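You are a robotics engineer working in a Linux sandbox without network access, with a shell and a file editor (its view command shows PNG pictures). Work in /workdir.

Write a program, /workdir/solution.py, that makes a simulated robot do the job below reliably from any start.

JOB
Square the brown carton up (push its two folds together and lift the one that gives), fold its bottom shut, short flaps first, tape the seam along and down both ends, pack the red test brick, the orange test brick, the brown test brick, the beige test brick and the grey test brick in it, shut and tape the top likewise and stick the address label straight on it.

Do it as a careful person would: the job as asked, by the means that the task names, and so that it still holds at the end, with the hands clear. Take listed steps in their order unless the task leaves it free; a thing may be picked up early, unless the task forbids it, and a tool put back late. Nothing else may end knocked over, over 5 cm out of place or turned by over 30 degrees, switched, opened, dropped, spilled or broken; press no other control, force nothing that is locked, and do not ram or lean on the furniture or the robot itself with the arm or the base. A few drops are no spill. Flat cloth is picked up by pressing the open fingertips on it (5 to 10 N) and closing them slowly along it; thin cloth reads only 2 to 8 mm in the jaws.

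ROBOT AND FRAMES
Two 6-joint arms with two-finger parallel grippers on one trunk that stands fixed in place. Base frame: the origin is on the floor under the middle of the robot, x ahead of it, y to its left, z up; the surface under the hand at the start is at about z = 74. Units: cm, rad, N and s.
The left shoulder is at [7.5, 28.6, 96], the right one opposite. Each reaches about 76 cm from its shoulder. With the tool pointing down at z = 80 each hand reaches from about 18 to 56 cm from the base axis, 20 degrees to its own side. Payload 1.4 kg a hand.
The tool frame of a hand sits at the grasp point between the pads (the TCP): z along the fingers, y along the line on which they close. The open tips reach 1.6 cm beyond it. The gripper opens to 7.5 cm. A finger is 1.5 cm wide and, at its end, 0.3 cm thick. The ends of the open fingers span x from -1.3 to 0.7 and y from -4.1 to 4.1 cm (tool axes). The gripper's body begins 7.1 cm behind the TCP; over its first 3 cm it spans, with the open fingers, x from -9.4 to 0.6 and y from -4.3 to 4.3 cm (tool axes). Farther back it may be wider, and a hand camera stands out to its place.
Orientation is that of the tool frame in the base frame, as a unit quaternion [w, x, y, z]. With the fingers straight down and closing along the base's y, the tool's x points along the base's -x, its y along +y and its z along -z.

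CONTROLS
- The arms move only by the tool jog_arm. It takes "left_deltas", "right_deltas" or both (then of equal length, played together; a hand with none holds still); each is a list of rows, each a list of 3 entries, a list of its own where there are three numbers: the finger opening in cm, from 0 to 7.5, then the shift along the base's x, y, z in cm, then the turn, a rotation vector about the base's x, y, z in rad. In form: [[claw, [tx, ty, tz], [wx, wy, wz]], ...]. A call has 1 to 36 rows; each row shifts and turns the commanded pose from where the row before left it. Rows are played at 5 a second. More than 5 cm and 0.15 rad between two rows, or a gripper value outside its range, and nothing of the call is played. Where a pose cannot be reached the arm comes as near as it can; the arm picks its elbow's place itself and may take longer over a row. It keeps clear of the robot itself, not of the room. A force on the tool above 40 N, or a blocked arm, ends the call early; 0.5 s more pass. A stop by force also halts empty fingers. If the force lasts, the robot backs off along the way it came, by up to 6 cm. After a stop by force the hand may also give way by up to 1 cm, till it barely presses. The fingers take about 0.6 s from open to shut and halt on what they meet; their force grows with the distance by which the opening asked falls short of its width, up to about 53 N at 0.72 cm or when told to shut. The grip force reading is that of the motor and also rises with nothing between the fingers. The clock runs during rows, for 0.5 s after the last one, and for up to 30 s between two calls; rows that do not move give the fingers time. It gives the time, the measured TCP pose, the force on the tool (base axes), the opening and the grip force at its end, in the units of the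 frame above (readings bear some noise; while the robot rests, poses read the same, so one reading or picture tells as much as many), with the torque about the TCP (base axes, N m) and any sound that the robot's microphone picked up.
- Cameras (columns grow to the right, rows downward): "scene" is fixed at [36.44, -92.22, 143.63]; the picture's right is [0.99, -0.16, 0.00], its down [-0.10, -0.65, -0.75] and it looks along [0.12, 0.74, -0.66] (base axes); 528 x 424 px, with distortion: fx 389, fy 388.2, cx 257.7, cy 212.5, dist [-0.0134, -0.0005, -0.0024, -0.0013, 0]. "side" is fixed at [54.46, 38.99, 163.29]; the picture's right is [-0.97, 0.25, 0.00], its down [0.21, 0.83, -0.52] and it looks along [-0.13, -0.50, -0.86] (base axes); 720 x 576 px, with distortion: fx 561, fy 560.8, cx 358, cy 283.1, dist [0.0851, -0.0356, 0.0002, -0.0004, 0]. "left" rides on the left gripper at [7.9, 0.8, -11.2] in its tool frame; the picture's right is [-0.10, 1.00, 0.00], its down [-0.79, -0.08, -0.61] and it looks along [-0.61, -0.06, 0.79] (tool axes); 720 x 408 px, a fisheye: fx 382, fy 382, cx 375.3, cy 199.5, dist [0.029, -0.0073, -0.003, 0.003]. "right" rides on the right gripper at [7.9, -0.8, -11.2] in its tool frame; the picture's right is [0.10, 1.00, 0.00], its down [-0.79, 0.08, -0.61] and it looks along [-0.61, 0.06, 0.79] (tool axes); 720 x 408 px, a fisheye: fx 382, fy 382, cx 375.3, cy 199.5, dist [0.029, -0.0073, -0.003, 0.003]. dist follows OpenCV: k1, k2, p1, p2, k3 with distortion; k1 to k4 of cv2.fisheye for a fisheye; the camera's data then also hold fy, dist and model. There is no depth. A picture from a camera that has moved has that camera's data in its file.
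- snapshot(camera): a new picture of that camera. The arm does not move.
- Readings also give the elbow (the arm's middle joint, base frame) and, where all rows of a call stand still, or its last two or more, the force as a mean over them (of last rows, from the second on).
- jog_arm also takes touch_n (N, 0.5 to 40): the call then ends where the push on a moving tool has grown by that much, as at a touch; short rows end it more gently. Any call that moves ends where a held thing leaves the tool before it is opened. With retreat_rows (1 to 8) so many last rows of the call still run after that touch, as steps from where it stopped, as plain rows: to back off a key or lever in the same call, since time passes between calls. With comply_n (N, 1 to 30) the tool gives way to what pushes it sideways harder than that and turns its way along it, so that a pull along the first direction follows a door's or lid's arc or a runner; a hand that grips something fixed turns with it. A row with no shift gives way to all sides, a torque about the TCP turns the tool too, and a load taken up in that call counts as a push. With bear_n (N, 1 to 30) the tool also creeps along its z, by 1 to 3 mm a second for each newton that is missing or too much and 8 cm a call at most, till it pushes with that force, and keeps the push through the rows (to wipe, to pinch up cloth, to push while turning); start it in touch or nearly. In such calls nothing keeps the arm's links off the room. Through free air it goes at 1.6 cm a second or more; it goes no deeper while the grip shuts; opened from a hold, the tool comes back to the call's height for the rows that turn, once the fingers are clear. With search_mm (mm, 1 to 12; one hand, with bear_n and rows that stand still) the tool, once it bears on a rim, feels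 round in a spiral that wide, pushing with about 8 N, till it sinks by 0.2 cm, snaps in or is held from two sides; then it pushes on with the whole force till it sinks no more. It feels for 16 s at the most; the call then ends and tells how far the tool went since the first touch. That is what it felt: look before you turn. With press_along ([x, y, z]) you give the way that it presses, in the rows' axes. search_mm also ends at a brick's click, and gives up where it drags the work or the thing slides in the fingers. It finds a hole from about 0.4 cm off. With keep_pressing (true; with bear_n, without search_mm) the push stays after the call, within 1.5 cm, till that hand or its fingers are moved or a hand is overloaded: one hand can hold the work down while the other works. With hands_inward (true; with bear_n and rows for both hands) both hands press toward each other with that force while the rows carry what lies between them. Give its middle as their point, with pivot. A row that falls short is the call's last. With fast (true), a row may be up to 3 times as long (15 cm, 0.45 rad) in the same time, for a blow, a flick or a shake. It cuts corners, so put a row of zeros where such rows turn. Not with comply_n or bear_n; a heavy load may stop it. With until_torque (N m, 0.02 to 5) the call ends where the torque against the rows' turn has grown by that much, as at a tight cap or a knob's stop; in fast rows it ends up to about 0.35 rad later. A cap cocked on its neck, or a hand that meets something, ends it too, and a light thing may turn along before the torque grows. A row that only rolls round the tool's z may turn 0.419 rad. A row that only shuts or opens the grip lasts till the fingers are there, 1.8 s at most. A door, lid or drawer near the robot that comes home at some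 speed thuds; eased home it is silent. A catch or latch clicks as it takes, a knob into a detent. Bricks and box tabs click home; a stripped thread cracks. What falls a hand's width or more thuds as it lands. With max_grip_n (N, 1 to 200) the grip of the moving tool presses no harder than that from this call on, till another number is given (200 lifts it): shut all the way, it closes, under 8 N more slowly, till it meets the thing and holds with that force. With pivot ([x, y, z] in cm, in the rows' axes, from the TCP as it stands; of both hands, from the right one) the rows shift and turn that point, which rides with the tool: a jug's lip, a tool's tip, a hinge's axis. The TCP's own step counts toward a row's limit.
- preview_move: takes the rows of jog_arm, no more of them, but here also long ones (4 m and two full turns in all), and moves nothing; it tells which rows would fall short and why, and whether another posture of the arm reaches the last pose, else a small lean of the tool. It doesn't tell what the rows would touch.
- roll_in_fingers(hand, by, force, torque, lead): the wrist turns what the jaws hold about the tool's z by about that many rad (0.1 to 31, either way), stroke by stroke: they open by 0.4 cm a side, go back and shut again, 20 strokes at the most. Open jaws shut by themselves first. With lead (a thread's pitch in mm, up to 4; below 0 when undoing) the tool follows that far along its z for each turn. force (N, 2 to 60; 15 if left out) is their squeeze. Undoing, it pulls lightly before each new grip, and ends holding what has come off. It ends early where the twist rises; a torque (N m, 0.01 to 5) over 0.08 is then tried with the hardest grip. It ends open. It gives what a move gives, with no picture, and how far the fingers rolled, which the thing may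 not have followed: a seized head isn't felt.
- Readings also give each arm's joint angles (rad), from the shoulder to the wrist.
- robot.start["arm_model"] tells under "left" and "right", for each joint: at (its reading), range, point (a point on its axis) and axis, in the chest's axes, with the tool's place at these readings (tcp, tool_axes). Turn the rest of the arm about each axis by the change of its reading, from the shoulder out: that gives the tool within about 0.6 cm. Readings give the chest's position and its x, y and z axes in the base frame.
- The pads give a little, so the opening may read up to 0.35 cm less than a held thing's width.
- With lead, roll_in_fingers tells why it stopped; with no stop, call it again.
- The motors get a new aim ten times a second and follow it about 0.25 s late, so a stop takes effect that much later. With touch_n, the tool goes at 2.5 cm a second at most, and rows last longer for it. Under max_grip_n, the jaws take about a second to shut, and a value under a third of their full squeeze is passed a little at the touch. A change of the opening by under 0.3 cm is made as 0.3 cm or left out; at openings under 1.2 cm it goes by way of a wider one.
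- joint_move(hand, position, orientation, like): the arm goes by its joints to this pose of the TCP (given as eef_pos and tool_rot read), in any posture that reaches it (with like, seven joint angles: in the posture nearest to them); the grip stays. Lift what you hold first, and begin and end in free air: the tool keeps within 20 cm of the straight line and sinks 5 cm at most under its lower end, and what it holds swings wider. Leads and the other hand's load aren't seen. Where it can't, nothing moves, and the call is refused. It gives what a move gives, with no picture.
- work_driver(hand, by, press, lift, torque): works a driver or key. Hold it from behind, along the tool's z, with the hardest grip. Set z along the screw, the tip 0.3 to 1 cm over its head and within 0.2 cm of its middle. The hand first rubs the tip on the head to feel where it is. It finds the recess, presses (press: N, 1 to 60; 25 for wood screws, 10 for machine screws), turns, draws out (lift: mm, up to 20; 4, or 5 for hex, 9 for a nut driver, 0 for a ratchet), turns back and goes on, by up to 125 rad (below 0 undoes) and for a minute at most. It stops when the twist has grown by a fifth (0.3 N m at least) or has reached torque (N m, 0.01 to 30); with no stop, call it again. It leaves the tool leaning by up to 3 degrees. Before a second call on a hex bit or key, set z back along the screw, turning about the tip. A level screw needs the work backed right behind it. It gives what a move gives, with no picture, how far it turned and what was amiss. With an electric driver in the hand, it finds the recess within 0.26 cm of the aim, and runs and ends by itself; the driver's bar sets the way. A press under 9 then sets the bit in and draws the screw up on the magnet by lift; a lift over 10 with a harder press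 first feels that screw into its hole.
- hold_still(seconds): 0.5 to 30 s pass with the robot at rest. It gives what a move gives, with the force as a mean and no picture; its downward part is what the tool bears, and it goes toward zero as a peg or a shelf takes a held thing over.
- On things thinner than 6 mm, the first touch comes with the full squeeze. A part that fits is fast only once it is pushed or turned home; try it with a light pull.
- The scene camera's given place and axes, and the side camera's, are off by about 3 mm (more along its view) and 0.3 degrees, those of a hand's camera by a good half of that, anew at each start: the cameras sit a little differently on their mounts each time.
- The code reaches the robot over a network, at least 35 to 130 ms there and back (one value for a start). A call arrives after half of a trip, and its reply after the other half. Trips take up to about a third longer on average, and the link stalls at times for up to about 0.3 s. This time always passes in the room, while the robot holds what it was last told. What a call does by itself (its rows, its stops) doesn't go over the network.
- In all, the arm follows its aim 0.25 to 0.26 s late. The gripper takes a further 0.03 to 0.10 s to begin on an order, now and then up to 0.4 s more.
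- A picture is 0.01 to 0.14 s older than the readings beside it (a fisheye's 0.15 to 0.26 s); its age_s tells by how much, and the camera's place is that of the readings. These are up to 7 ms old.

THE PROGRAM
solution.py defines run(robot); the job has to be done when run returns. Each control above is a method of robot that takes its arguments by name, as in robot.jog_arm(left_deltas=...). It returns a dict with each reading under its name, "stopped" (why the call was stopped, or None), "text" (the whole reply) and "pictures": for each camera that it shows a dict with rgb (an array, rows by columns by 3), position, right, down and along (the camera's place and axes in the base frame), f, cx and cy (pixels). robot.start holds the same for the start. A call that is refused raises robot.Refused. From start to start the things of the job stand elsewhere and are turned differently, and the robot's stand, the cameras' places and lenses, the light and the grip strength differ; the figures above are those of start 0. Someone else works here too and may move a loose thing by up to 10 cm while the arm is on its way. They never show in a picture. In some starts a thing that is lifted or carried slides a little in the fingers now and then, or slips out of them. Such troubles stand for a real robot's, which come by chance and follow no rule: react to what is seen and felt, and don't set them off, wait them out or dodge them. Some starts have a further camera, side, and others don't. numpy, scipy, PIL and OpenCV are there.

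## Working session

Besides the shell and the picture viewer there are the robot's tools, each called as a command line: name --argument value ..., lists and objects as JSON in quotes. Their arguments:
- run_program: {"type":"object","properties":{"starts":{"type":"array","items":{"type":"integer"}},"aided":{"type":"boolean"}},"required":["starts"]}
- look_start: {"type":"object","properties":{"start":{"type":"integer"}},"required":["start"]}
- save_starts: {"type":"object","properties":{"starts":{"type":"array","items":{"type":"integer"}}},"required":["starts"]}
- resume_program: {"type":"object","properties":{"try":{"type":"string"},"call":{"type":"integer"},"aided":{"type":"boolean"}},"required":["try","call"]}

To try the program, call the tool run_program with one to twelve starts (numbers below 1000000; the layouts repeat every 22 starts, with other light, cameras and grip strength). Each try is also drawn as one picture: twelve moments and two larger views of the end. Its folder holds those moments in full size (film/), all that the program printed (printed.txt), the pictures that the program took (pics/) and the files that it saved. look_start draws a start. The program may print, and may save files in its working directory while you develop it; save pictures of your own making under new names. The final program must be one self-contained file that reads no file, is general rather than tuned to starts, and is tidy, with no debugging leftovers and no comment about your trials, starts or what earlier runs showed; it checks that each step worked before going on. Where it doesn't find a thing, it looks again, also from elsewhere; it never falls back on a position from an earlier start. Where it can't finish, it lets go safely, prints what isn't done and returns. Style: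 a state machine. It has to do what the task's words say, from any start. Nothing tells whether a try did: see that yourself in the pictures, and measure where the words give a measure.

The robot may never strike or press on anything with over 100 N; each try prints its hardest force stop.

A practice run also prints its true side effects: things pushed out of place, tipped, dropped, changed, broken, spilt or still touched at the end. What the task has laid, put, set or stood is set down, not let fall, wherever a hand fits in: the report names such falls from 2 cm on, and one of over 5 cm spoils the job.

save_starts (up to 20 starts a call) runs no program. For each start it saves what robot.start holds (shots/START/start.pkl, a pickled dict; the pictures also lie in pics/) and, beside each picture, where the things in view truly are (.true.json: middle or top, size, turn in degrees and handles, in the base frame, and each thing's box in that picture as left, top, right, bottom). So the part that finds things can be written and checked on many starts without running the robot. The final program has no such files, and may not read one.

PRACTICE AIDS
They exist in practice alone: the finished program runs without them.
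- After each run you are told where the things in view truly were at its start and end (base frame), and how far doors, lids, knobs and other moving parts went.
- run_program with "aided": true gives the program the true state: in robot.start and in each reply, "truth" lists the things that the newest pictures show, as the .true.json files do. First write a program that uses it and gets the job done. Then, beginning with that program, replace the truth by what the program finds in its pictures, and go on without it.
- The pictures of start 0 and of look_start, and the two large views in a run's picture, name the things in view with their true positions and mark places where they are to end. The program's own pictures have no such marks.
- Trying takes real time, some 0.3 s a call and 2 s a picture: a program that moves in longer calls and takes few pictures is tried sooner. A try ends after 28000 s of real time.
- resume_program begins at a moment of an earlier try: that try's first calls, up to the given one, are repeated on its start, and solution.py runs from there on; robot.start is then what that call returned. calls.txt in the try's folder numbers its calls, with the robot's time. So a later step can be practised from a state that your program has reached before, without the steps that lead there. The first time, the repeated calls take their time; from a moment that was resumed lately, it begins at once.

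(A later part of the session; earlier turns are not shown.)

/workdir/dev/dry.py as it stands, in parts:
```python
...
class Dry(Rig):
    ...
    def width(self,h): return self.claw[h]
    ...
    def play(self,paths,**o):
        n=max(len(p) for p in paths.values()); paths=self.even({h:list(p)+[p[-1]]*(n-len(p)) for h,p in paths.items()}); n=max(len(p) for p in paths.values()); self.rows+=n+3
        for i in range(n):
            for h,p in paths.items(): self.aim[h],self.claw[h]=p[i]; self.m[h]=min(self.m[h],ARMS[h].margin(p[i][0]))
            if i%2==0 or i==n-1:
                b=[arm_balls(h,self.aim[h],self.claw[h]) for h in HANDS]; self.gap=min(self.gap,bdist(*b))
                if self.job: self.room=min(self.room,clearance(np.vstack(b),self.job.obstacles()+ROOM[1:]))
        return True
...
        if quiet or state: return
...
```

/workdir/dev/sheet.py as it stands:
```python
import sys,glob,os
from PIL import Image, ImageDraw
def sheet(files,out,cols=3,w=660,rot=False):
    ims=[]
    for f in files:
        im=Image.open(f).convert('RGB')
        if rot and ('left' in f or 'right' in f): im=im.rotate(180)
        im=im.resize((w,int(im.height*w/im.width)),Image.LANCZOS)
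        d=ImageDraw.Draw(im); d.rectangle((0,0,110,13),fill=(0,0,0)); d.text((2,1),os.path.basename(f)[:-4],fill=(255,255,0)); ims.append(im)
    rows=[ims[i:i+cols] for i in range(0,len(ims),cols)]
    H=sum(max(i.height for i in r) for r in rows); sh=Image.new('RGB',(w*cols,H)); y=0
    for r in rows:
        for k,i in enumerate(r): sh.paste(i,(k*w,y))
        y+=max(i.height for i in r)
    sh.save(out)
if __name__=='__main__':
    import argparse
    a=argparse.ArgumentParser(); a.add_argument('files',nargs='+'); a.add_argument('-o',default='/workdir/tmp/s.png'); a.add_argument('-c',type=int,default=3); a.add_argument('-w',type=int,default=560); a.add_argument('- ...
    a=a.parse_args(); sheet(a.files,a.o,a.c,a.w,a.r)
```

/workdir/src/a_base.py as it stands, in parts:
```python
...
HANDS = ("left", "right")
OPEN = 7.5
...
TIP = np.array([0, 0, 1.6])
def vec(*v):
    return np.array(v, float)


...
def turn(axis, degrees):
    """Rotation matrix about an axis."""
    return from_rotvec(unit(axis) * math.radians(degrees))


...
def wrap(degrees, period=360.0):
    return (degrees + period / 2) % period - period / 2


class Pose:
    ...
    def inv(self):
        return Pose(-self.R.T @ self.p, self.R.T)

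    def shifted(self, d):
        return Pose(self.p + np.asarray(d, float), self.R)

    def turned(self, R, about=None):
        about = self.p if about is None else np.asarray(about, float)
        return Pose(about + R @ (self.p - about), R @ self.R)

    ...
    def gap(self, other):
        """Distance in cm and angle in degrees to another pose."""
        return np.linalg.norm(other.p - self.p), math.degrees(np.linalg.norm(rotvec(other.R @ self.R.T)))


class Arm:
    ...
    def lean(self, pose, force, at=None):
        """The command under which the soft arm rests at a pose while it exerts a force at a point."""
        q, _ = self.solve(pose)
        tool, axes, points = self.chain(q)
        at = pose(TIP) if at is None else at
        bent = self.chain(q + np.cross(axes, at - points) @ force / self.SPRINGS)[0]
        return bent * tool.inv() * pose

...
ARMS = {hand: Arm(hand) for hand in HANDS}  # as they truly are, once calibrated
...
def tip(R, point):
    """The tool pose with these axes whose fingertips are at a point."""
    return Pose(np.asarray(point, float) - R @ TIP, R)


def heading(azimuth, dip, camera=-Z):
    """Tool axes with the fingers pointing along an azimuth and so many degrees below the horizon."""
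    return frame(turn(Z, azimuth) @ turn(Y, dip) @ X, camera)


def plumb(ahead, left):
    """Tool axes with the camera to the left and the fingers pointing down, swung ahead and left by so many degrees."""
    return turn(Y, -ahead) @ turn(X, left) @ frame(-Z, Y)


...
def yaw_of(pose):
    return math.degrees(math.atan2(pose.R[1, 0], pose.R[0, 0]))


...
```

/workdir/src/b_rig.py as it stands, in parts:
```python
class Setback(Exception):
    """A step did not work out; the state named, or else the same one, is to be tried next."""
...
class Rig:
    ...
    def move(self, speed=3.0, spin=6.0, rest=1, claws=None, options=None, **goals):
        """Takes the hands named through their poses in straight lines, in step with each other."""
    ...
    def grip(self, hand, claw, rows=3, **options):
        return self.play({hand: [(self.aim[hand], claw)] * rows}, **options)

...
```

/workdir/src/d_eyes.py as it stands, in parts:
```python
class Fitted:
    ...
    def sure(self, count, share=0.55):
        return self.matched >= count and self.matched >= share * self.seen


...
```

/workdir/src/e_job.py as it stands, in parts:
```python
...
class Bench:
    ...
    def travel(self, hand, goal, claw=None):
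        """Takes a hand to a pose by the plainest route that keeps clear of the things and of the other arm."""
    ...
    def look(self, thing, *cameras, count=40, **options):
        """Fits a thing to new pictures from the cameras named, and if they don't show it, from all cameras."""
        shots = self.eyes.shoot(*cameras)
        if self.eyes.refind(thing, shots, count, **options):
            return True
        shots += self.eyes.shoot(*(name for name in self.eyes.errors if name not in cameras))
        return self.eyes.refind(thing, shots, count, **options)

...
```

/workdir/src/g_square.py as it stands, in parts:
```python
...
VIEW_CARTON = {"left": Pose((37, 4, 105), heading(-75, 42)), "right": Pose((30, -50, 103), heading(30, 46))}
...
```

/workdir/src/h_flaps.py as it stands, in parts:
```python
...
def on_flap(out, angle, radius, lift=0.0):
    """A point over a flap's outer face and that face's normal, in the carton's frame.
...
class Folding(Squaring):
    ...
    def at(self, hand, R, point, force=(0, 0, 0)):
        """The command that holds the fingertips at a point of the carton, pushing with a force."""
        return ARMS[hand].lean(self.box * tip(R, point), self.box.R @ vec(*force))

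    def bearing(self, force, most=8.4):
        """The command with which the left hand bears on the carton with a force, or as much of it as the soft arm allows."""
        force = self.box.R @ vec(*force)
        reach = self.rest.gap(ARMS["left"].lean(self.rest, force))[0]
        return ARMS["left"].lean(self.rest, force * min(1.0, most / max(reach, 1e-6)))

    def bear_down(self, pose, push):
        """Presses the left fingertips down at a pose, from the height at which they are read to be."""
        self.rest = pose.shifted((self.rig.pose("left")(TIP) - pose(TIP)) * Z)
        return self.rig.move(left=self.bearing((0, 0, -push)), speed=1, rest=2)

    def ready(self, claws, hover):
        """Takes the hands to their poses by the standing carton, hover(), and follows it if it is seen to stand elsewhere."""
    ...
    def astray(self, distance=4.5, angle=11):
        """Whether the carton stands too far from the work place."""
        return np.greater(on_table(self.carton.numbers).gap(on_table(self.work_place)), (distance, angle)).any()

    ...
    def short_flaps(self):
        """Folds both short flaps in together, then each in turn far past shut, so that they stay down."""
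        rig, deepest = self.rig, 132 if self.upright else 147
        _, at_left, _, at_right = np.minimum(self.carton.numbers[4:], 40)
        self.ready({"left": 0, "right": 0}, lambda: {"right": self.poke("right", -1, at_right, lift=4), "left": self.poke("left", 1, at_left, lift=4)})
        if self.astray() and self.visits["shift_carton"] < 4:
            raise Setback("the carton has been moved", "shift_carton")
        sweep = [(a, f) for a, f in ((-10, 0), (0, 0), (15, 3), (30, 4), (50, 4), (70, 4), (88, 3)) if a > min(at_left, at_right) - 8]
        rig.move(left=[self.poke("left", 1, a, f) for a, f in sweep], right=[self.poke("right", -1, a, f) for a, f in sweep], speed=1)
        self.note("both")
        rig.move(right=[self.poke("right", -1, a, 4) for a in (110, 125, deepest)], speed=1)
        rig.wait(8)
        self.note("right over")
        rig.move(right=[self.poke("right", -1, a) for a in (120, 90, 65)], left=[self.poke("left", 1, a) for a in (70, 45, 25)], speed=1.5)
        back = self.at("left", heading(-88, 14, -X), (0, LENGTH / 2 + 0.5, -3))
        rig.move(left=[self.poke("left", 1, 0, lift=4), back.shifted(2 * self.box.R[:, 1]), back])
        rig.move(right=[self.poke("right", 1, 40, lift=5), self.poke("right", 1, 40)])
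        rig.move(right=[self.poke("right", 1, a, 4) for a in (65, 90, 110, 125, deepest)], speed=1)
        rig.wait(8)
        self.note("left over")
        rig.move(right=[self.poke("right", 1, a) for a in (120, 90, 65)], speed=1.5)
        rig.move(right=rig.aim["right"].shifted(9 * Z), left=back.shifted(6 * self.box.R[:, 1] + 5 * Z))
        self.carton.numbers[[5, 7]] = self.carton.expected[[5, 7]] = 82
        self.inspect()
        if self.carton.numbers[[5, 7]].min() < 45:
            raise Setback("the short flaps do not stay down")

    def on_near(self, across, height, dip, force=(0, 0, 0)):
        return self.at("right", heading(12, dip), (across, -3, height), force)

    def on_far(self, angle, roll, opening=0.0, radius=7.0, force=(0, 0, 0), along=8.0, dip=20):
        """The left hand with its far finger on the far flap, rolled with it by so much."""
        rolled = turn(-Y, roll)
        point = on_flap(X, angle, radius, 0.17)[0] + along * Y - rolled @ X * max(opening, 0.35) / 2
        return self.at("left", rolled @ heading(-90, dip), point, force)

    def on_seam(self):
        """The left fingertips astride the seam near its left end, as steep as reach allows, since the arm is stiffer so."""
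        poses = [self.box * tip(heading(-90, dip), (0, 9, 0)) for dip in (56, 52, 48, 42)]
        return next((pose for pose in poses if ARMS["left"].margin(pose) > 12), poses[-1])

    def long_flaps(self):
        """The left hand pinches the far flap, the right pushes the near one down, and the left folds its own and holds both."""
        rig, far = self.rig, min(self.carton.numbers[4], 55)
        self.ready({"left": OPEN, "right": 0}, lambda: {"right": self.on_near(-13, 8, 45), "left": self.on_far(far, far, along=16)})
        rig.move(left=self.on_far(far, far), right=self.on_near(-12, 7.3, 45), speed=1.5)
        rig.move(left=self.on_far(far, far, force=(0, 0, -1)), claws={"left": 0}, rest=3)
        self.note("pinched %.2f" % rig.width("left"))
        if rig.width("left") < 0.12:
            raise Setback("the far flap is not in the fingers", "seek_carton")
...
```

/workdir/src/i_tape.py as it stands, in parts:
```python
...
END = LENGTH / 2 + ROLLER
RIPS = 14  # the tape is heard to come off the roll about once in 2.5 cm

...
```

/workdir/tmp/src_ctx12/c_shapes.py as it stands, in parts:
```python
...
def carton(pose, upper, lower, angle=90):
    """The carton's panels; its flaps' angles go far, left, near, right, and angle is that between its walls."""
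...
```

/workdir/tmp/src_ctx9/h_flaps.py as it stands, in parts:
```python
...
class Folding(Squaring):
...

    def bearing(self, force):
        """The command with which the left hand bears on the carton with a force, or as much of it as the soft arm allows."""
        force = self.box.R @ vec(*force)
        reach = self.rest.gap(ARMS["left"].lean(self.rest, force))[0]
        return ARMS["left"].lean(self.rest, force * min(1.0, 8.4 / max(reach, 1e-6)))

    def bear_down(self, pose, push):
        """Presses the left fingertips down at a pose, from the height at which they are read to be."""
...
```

```bash
cd /workdir && for s in 154 113; do grep -n -A22 "== long_flaps" runs/064_start$s/log.txt | cut -c1-190 | grep -v "^.*look" | head -16; done; python3 dev/sheet.py runs/070*/pics/322_left.png runs/070*/pics/335_scene.png runs/070*/pics/336_left.png runs/070*/pics/337_right.png -c 2 -w 700
```

```text
55:== long_flaps t384 from #159 real 630
57-   TRUE #166 pinched 0.26 lbf 94; lw 88; rbf 90; carton [36.8, -29.1, 87.8] yaw -62.0 tilt 90
58-   TRUE #168 follow [ 43.7 -25.9  26.3] fbf 53; lbf 94; lw 88; rbf 90; carton [36.8, -29.5, 87.6] yaw -61.0 tilt 90
59-   TRUE #169 follow [ 44.  -25.7  26.7] fbf 90; lbf 94; lw 88; rbf 90; carton [36.6, -29.6, 87.6] yaw -62.0 tilt 90
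60-   TRUE #170 far 72 kbf 78; fbf 90; lbf 94; lw 89; rbf 91; carton [36.5, -29.7, 87.6] yaw -62.0 tilt 90
61-   TRUE #172 opened kbf 49; fbf 90; ftf 3; lbf 94; lw 89; rbf 91; carton [36.3, -29.7, 87.6] yaw -62.0 tilt 90
62-   TRUE #178 pressed kbf 89; fbf 90; lbf 94; lw 89; rbf 92; carton [36.3, -29.8, 87.6] yaw -62.0 tilt 90
64-== tape t428 from #183 real 713
66-   TRUE #196 gun fit [ 0.06  0.14 -0.05 -0.49  1.38  1.14] 73/123 kbf 89; fbf 90; lbf 94; lw 89; rbf 92; carton [36.4, -29.7, 87.6] yaw -62.0 tilt 90; pe gun [55.6, -46.8, 108.1] yaw 115.
67-   TRUE #197 roll [-15.6  -5.8 105. ] -> [ -0.1 -15.8  -6. ] F[ 0. -1. -1.] kbf 89; fbf 90; lbf 94; lw 89; rbf 92; carton [36.4, -29.7, 87.6] yaw -62.0 tilt 90; pe gun [55.9, -46.6, 98.7]
68-   TRUE #199 roll [-13.6  -5.8 105. ] -> [ -0.3 -13.5  -6.2] F[ 2. -7. -4.] kbf 89; fbf 90; lbf 94; lw 89; rbf 92; carton [36.4, -29.7, 87.6] yaw -62.0 tilt 90; pe gun [54.7, -45.1, 98.4]
69-   TRUE #201 roll [-13.6   0.  105. ] -> [ -0.3 -13.3  -0.2] F[-0. -1. -8.] kbf 89; fbf 90; lbf 94; lw 89; rbf 92; carton [36.3, -29.4, 87.6] yaw -61.0 tilt 90; pe gun [54.6, -44.9, 104.3
70-   TRUE #203 roll [-12.4   1.4  85. ] -> [ -2.2 -13.3  -2. ] F[ 3. -9. -0.] kbf 89; fbf 90; lbf 94; lw 89; rbf 92; carton [36.3, -29.4, 87.6] yaw -61.0 tilt 90; pe gun [51.3, -41.6, 104.7
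71-#205 t473 jog r p[ 45.6 -30.7 109.2] F[ 6. -8. -1.] w2.18 heard: rip
72-   TRUE #205 roll [-3.   1.4 80. ] -> [-4.5 -5.2 -3.3] F[  2. -10.  -1.] kbf 89; fbf 90; lbf 94; lw 88; rbf 91; carton [31.9, -22.4, 87.6] yaw -67.0 tilt 90; pe gun [45.5, -34.0, 103.7] y
73-#207 t477 jog l p[ 48.  -15.8  96.8] F[-4.  2.  1.] w4.03 heard: snap
62:== long_flaps t378 from #168 real 632
64-   TRUE #176 pinched 0.26 lbf 92; lw 88; rbf 84; carton [33.8, -31.8, 87.7] yaw -61.0 tilt 90
65-   TRUE #178 follow [ 42.2 -27.   29. ] fbf 46; lbf 92; lw 88; rbf 85; carton [35.3, -32.2, 87.6] yaw -57.0 tilt 90
66-   TRUE #179 follow [ 42.2 -26.9  29. ] fbf 90; lbf 92; lw 89; rbf 91; carton [34.6, -32.5, 87.6] yaw -59.0 tilt 90
67-   TRUE #180 far 72 kbf 78; fbf 90; lbf 92; lw 90; rbf 91; carton [34.6, -32.5, 87.6] yaw -59.0 tilt 90
68-   TRUE #182 opened kbf 50; fbf 90; lbf 92; lw 90; rbf 91; carton [34.6, -32.5, 87.6] yaw -59.0 tilt 90
69-   TRUE #188 pressed kbf 89; fbf 90; lbf 92; lw 90; rbf 91; carton [34.6, -32.6, 87.6] yaw -59.0 tilt 90
71-== tape t422 from #193 real 712
73-   TRUE #204 gun fit [ 0.25 -0.22 -0.52 -1.35 -1.42  0.43] 63/111 kbf 89; fbf 90; lbf 92; lw 90; rbf 90; carton [34.4, -32.6, 87.6] yaw -59.0 tilt 90; pe gun [54.2, -49.4, 108.1] yaw 101.
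74-   TRUE #205 roll [-15.6  -5.8 105. ] -> [  0.4 -15.5  -5.5] F[-1. -0. -1.] kbf 89; fbf 90; lbf 92; lw 90; rbf 90; carton [34.4, -32.6, 87.6] yaw -59.0 tilt 90; pe gun [54.2, -48.3, 99.7]
75-   TRUE #207 roll [-13.6  -5.8 105. ] -> [  0.3 -13.1  -5.5] F[  2. -10.  -2.] kbf 90; fbf 90; lbf 92; lw 90; rbf 90; carton [34.2, -32.5, 87.7] yaw -59.0 tilt 90; pe gun [53.2, -46.5, 99
76-   TRUE #209 roll [-13.6   0.  105. ] -> [  0.5 -12.2   1. ] F[-2.  3. -7.] kbf 90; fbf 90; lbf 92; lw 90; rbf 90; carton [33.7, -32.1, 87.9] yaw -59.0 tilt 89; pe gun [52.8, -45.8, 106.0
77-   TRUE #211 roll [-12.4   1.4  85. ] -> [ -1.4 -13.2  -1. ] F[ 2. -8. -0.] kbf 90; fbf 90; lbf 92; lw 90; rbf 90; carton [34.2, -32.4, 87.7] yaw -59.0 tilt 90; pe gun [49.8, -42.9, 106.0
78-#213 t466 jog r p[ 42.9 -31.4 111. ] F[ 3. -5. -3.] w2.18 heard: rip
79-   TRUE #213 roll [-3.   1.4 80. ] -> [-3.5 -3.8 -2.2] F[-0. -6. -3.] kbf 90; fbf 90; lbf 92; lw 89; rbf 90; carton [28.6, -23.4, 87.6] yaw -70.0 tilt 89; pe gun [43.5, -34.7, 105.0] yaw 
80-#216 t472 jog l p[ 47.  -21.   99.7] F[-1.  1. -1.] w0.44 heard: snap // stops so far: 1 // stopped in row 7 (left hand): the arm was blocked; the commanded pose is now the measured one
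```

View /workdir/tmp/s.png

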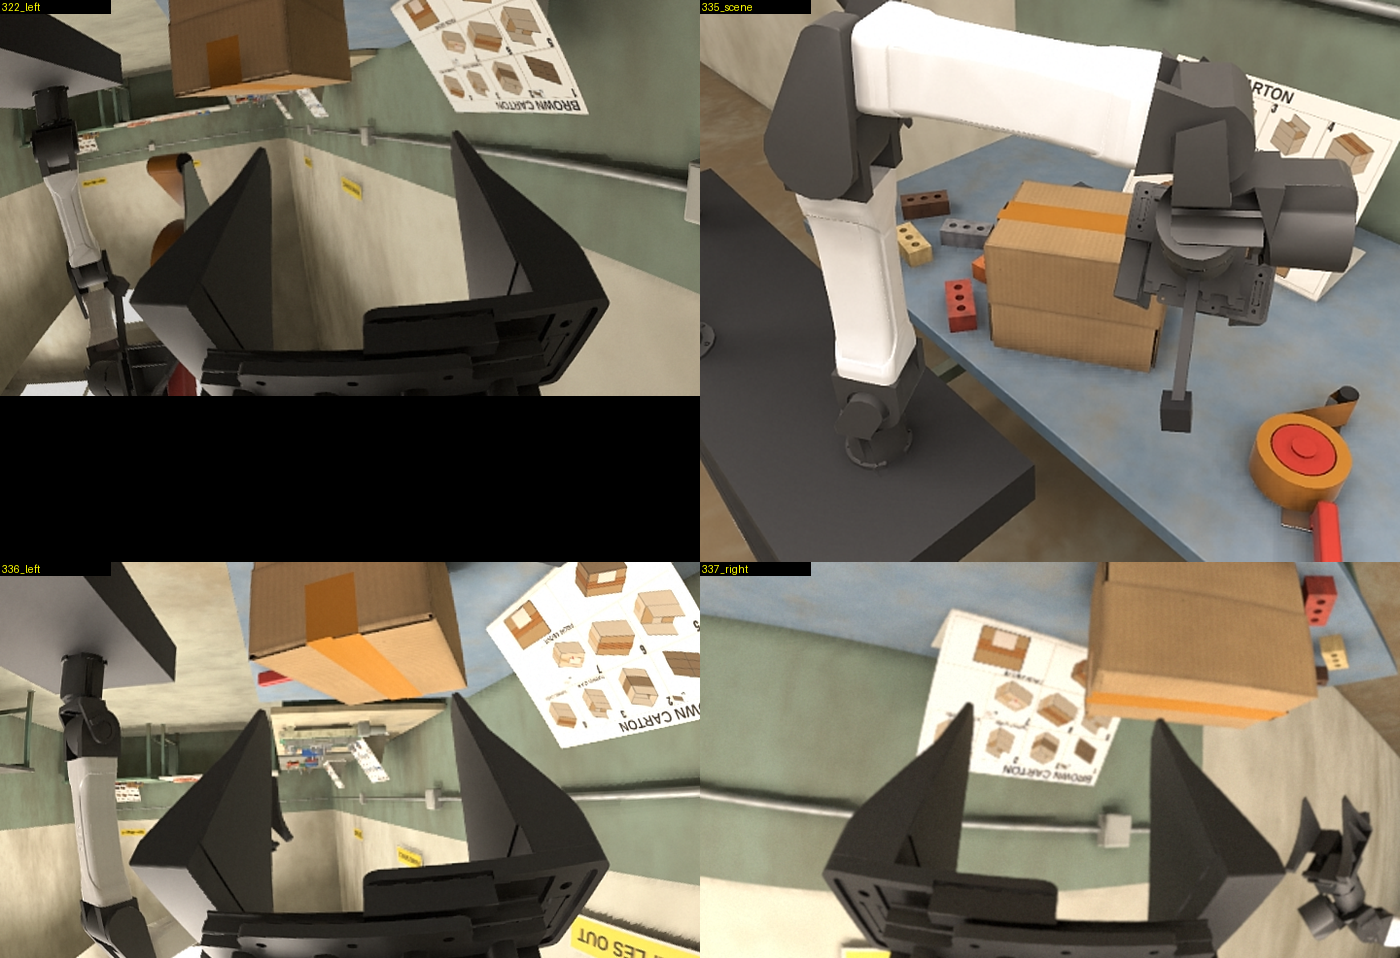

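```bash
cd /workdir && python3 - <<'E'
p='src/h_flaps.py'; s=open(p).read()
a=s.index('    def bearing(self'); b=s.index('    def bear_down')
s=s[:a]+'''    def bearing(self, force):
        """The command with which the left hand bears on the carton with a force, or with as much of it as the soft arm
        allows: an arm that trails its command by more than 9 cm counts as blocked."""
        commands = (ARMS["left"].lean(self.rest, self.box.R @ vec(*force) * share) for share in 0.97 ** np.arange(70))
        return next((command for command in commands if command.gap(self.rig.pose("left"))[0] < 8.5), self.rest)

'''+s[b:]
a=s.index('    def long_flaps(self')
s=s[:a]+'''    def over_short_flaps(self, height, push=0.0):
        """The right hand across both short flaps: its fingertips on the left one and the corner of its body on the right one."""
        return self.at("right", plumb(5, 45), (-3.4, 6, height), (0, 0, -push))

    def roll_far_flap(self, *angles, lead=0, rest=2):
        self.rig.move(left=[self.on_far(a, a + lead, force=(0, 0, -1)) for a in angles], speed=1, spin=5, rest=rest)

    def pinch_far_flap(self, angle):
        """Takes the far flap in the left hand, and by it draws the carton to the work place if need be."""
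        rig = self.rig
        self.ready({"left": OPEN, "right": 0}, lambda: {"right": self.on_near(-13, 8, 45), "left": self.on_far(angle, angle, along=16)})
        rig.move(left=self.on_far(angle, angle), speed=1.5)
        rig.move(left=self.on_far(angle, angle, force=(0, 0, -1)), claws={"left": 0}, rest=3)
        self.note("pinched %.2f" % rig.width("left"))
        if not 0.12 < rig.width("left") < 0.8:
            raise Setback("the far flap is not in the fingers", "seek_carton")
        if self.astray(3.5, 9) and self.tries < 3:
            self.travel("right", VIEW_CARTON["right"])
            self.carton.numbers[:3] = self.work_place
            rig.move(left=self.on_far(angle, angle), speed=0.7, spin=2, rest=3)
            rig.grip("left", OPEN)
            raise Setback("the carton had to be drawn back to the work place", "seek_carton")

    def start_far_flap(self):
        """Short flaps that stand a little high jam the long ones. They are held down till the far flap is over them."""
        rig = self.rig
        self.travel("right", self.over_short_flaps(11))
        rig.move(right=[self.over_short_flaps(2.5)], speed=1.5, rest=0)
        rig.move(right=[self.over_short_flaps(-0.8), self.over_short_flaps(-0.8, 5)], speed=0.8, rest=2)
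        self.note("bridged", ["left"])
        self.roll_far_flap(20, 40, 52, lead=6)
        self.note("started w%.2f" % rig.width("left"))
        rig.move(right=self.over_short_flaps(11), speed=2)
        if rig.width("left") > 0.8:
            raise Setback("the far flap does not give", "seek_carton")

    def fold_near_flap(self, far, firm):
        """The right fingertips push the near flap shut, against the left hand's pinch, and stay on it."""
        rig = self.rig
        self.travel("right", self.on_near(-12, 7.3, 45))
        self.roll_far_flap(far)
        held = rig.pose("left").inv() * self.box
        for steps in (((-9, 7.3, 45, 2, 0), (-5.5, 6.5, 45, 6, 2), (-3, 4, 50, 4, 5)), ((-3, 0.3, 55, 0, 8),)):
            rig.move(right=[self.on_near(across, height, dip, (ahead * firm, 0, -down)) for across, height, dip, ahead, down in steps],
                     left=[self.on_far(far, far, force=(-ahead * firm, 0, -1)) for *_, ahead, _ in steps], speed=1, rest=2)
            pinch = (self.box * held.inv())(TIP)
            box = self.box.turned(turn(Z, wrap(yaw_of(rig.pose("left") * held) - yaw_of(self.box))), pinch)
            self.carton.numbers[:3] = *(box.p + rig.pose("left")(TIP) - pinch)[:2], yaw_of(box)
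            self.note("follow %s tip %s" % (self.carton.numbers[:3].round(1), self.box.inv()(rig.pose("right")(TIP)).round(1)))
            if self.box.inv()(rig.pose("right")(TIP))[0] < -7:
                raise Setback("the near flap does not give", "seek_carton")

    def fold_far_flap(self, far):
        """Creases the far flap, then pushes it shut with one finger of the opened left hand, which so holds both flaps."""
        rig = self.rig
        self.roll_far_flap(*(a for a in (20, 40, 60, 72) if a > far), lead=6, rest=15)
        self.note("far 72")
        self.roll_far_flap(58, 45, rest=1)
        rig.play({"left": [(self.on_far(45, roll, w, 7.5, (-1, 0, -1)), w) for roll, w in zip(np.linspace(45, 0, 10), np.linspace(1.5, 6, 10))]})
        self.note("opened")
        for angle, dip, force, w in ((45, 24, 0, 6), (60, 30, 4, 5), (75, 36, 5, 4), (90, 42, 6, 4)):
            normal = on_flap(X, angle, 0)[1]
            rig.move(left=self.on_far(angle, 0, w, 7, -force * normal, 6, dip).shifted(0.6 * Z), claws={"left": w}, speed=1)
        for pose in (self.box * tip(heading(-90, 42), (0, 6, 0)), self.on_seam(), self.on_seam()):
            self.bear_down(pose, 10)
        self.holding = True
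        self.note("pressed")

    def long_flaps(self):
        rig, (far, near) = self.rig, np.minimum(self.carton.numbers[[4, 6]], 55)
        self.pinch_far_flap(far)
        if far < 25 and (self.upright or self.tries):
            self.start_far_flap()
            far = 48
        far = far if far > 25 else 0
        self.fold_near_flap(far, near < 25)
        self.fold_far_flap(far)
        rig.move(right=[self.on_near(-5, 6, 50), self.on_near(-10, 10, 50).shifted(-8 * Y)])
        self.carton.numbers[3:] = self.carton.expected[3:] = 90
        self.travel("right", VIEW_CARTON["right"], OPEN)
        seen = self.look(self.carton, "scene", *HANDS, count=60, unfold=False) and self.carton.sure(60, 0.7)
        if not seen or self.carton.numbers[[4, 6]].min() < 75:
            raise Setback("the long flaps are not shut", "seek_carton")
'''
s=s.replace('(0, 9, 0)) for dip','(0, 8.5, 0)) for dip').replace("132 if self.upright else 147","136 if self.upright else 147")
open(p,'w').write(s)
p='src/i_tape.py'; s=open(p).read()
s=s.replace('RIPS = 14  # the tape is heard to come off the roll about once in 2.5 cm','RIPS = 16  # the tape is heard to come off the roll about once in 2.3 cm')
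open(p,'w').write(s)
E
cat tmp/t41.py; cat dev/dry.py; grep -n "def sure" -A4 src/d_eyes.py
```

```text
exec(open('/workdir/dev/vis.py').read())
class E:
    def shoot(s,*a): return [0]
    def fit(s,t,*a,**k): pass
    def refind(s,*a,**k): return True
for s,u in ((4,0),(5,0),(4,1),(5,1),(0,1),(12,1),(16,1)):
    j,r=dry_standing(s,u); j.eyes=E(); r.width=lambda h:0.27; j.carton.numbers[3]=90; j.carton.numbers[4:]=0; j.short_flaps(); j.long_flaps(); j.give_way=lambda s:0; j.roller_place=lambda: vec(0,-END,1); j.note('end'); 
    j.bear_down=lambda pose,push:(setattr(j,'rest',pose),r.move(left=j.bearing((0,0,-push))))
    j.rest=j.box * tip(heading(-90, 42), (0, 6, 0))
    j.tape(); j.stow_gun()
    if not u: j.lay_over() if not r.__dict__.update(pose=lambda h:r.aim[h].shifted(j.box.R[:,1]*(3.3 if h=='left' else -3.3))) else 0; j.stand_upright()
    print(s,u,'|'.join(r.out))
exec(open('/workdir/dev/lib.py').read())
def bdist(a,b): return (np.linalg.norm(a[:,None,:3]-b[None,:,:3],axis=2)-a[:,None,3]-b[None,:,3]).min()
class Dry(Rig):
    """Plays paths on paper: least joint margin and hand-hand gap per note."""
    def __init__(self,left=None,right=None):
        self.aim={'left':left or Pose((40,22,102),heading(-60,30)),'right':right or Pose((33,-48,103),heading(0,45))}; self.claw={h:0 for h in HANDS}; self.reset(); self.heard=Counter(); self.last={'text':'','stopped':None}; self.rows=0
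    def reset(self): self.m={h:99 for h in HANDS}; self.gap=99; self.room=99
    job=None
    def pose(self,h): return self.aim[h]
    def width(self,h): return self.claw[h]
    def wait(self,s): self.rows+=5*s
    def settle(self,**k): pass
    def play(self,paths,**o):
        n=max(len(p) for p in paths.values()); paths=self.even({h:list(p)+[p[-1]]*(n-len(p)) for h,p in paths.items()}); n=max(len(p) for p in paths.values()); self.rows+=n+3
        for i in range(n):
            for h,p in paths.items(): self.aim[h],self.claw[h]=p[i]; self.m[h]=min(self.m[h],ARMS[h].margin(p[i][0]))
            if i%2==0 or i==n-1:
                b=[arm_balls(h,self.aim[h],self.claw[h]) for h in HANDS]; self.gap=min(self.gap,bdist(*b))
                if self.job: self.room=min(self.room,clearance(np.vstack(b),self.job.obstacles()+ROOM[1:]))
        return True
    def note(self,tag,cams=(),quiet=False,plain=False,state=None,roller=False):
        if quiet or state: return
        self.out.append('%s %d/%d/%.0f'%(tag[:80 if tag[:3] in ('tra','way','pas','pac','lab') else 7],self.m['left'],self.m['right'],self.gap)+(' ROOM%.0f'%self.room if self.room<2 else '')); self.reset()
    out=[]
def dry(**k):
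    r=Dry(**k); r.out=[]; j=Job.__new__(Job); j.rig=r; j.note=r.note; j.loads={h:[] for h in HANDS}; j.gun_grip=None; j.upright=False; j.packed={}; j.holding=False; j.seams=0; j.tries=0; j.visits=Counter(); j.failures=Counter(); return j,r
8:    def sure(self, count, share=0.55):
9-        return self.matched >= count and self.matched >= share * self.seen
10-
11-
12-class Thing(Fitted):
```

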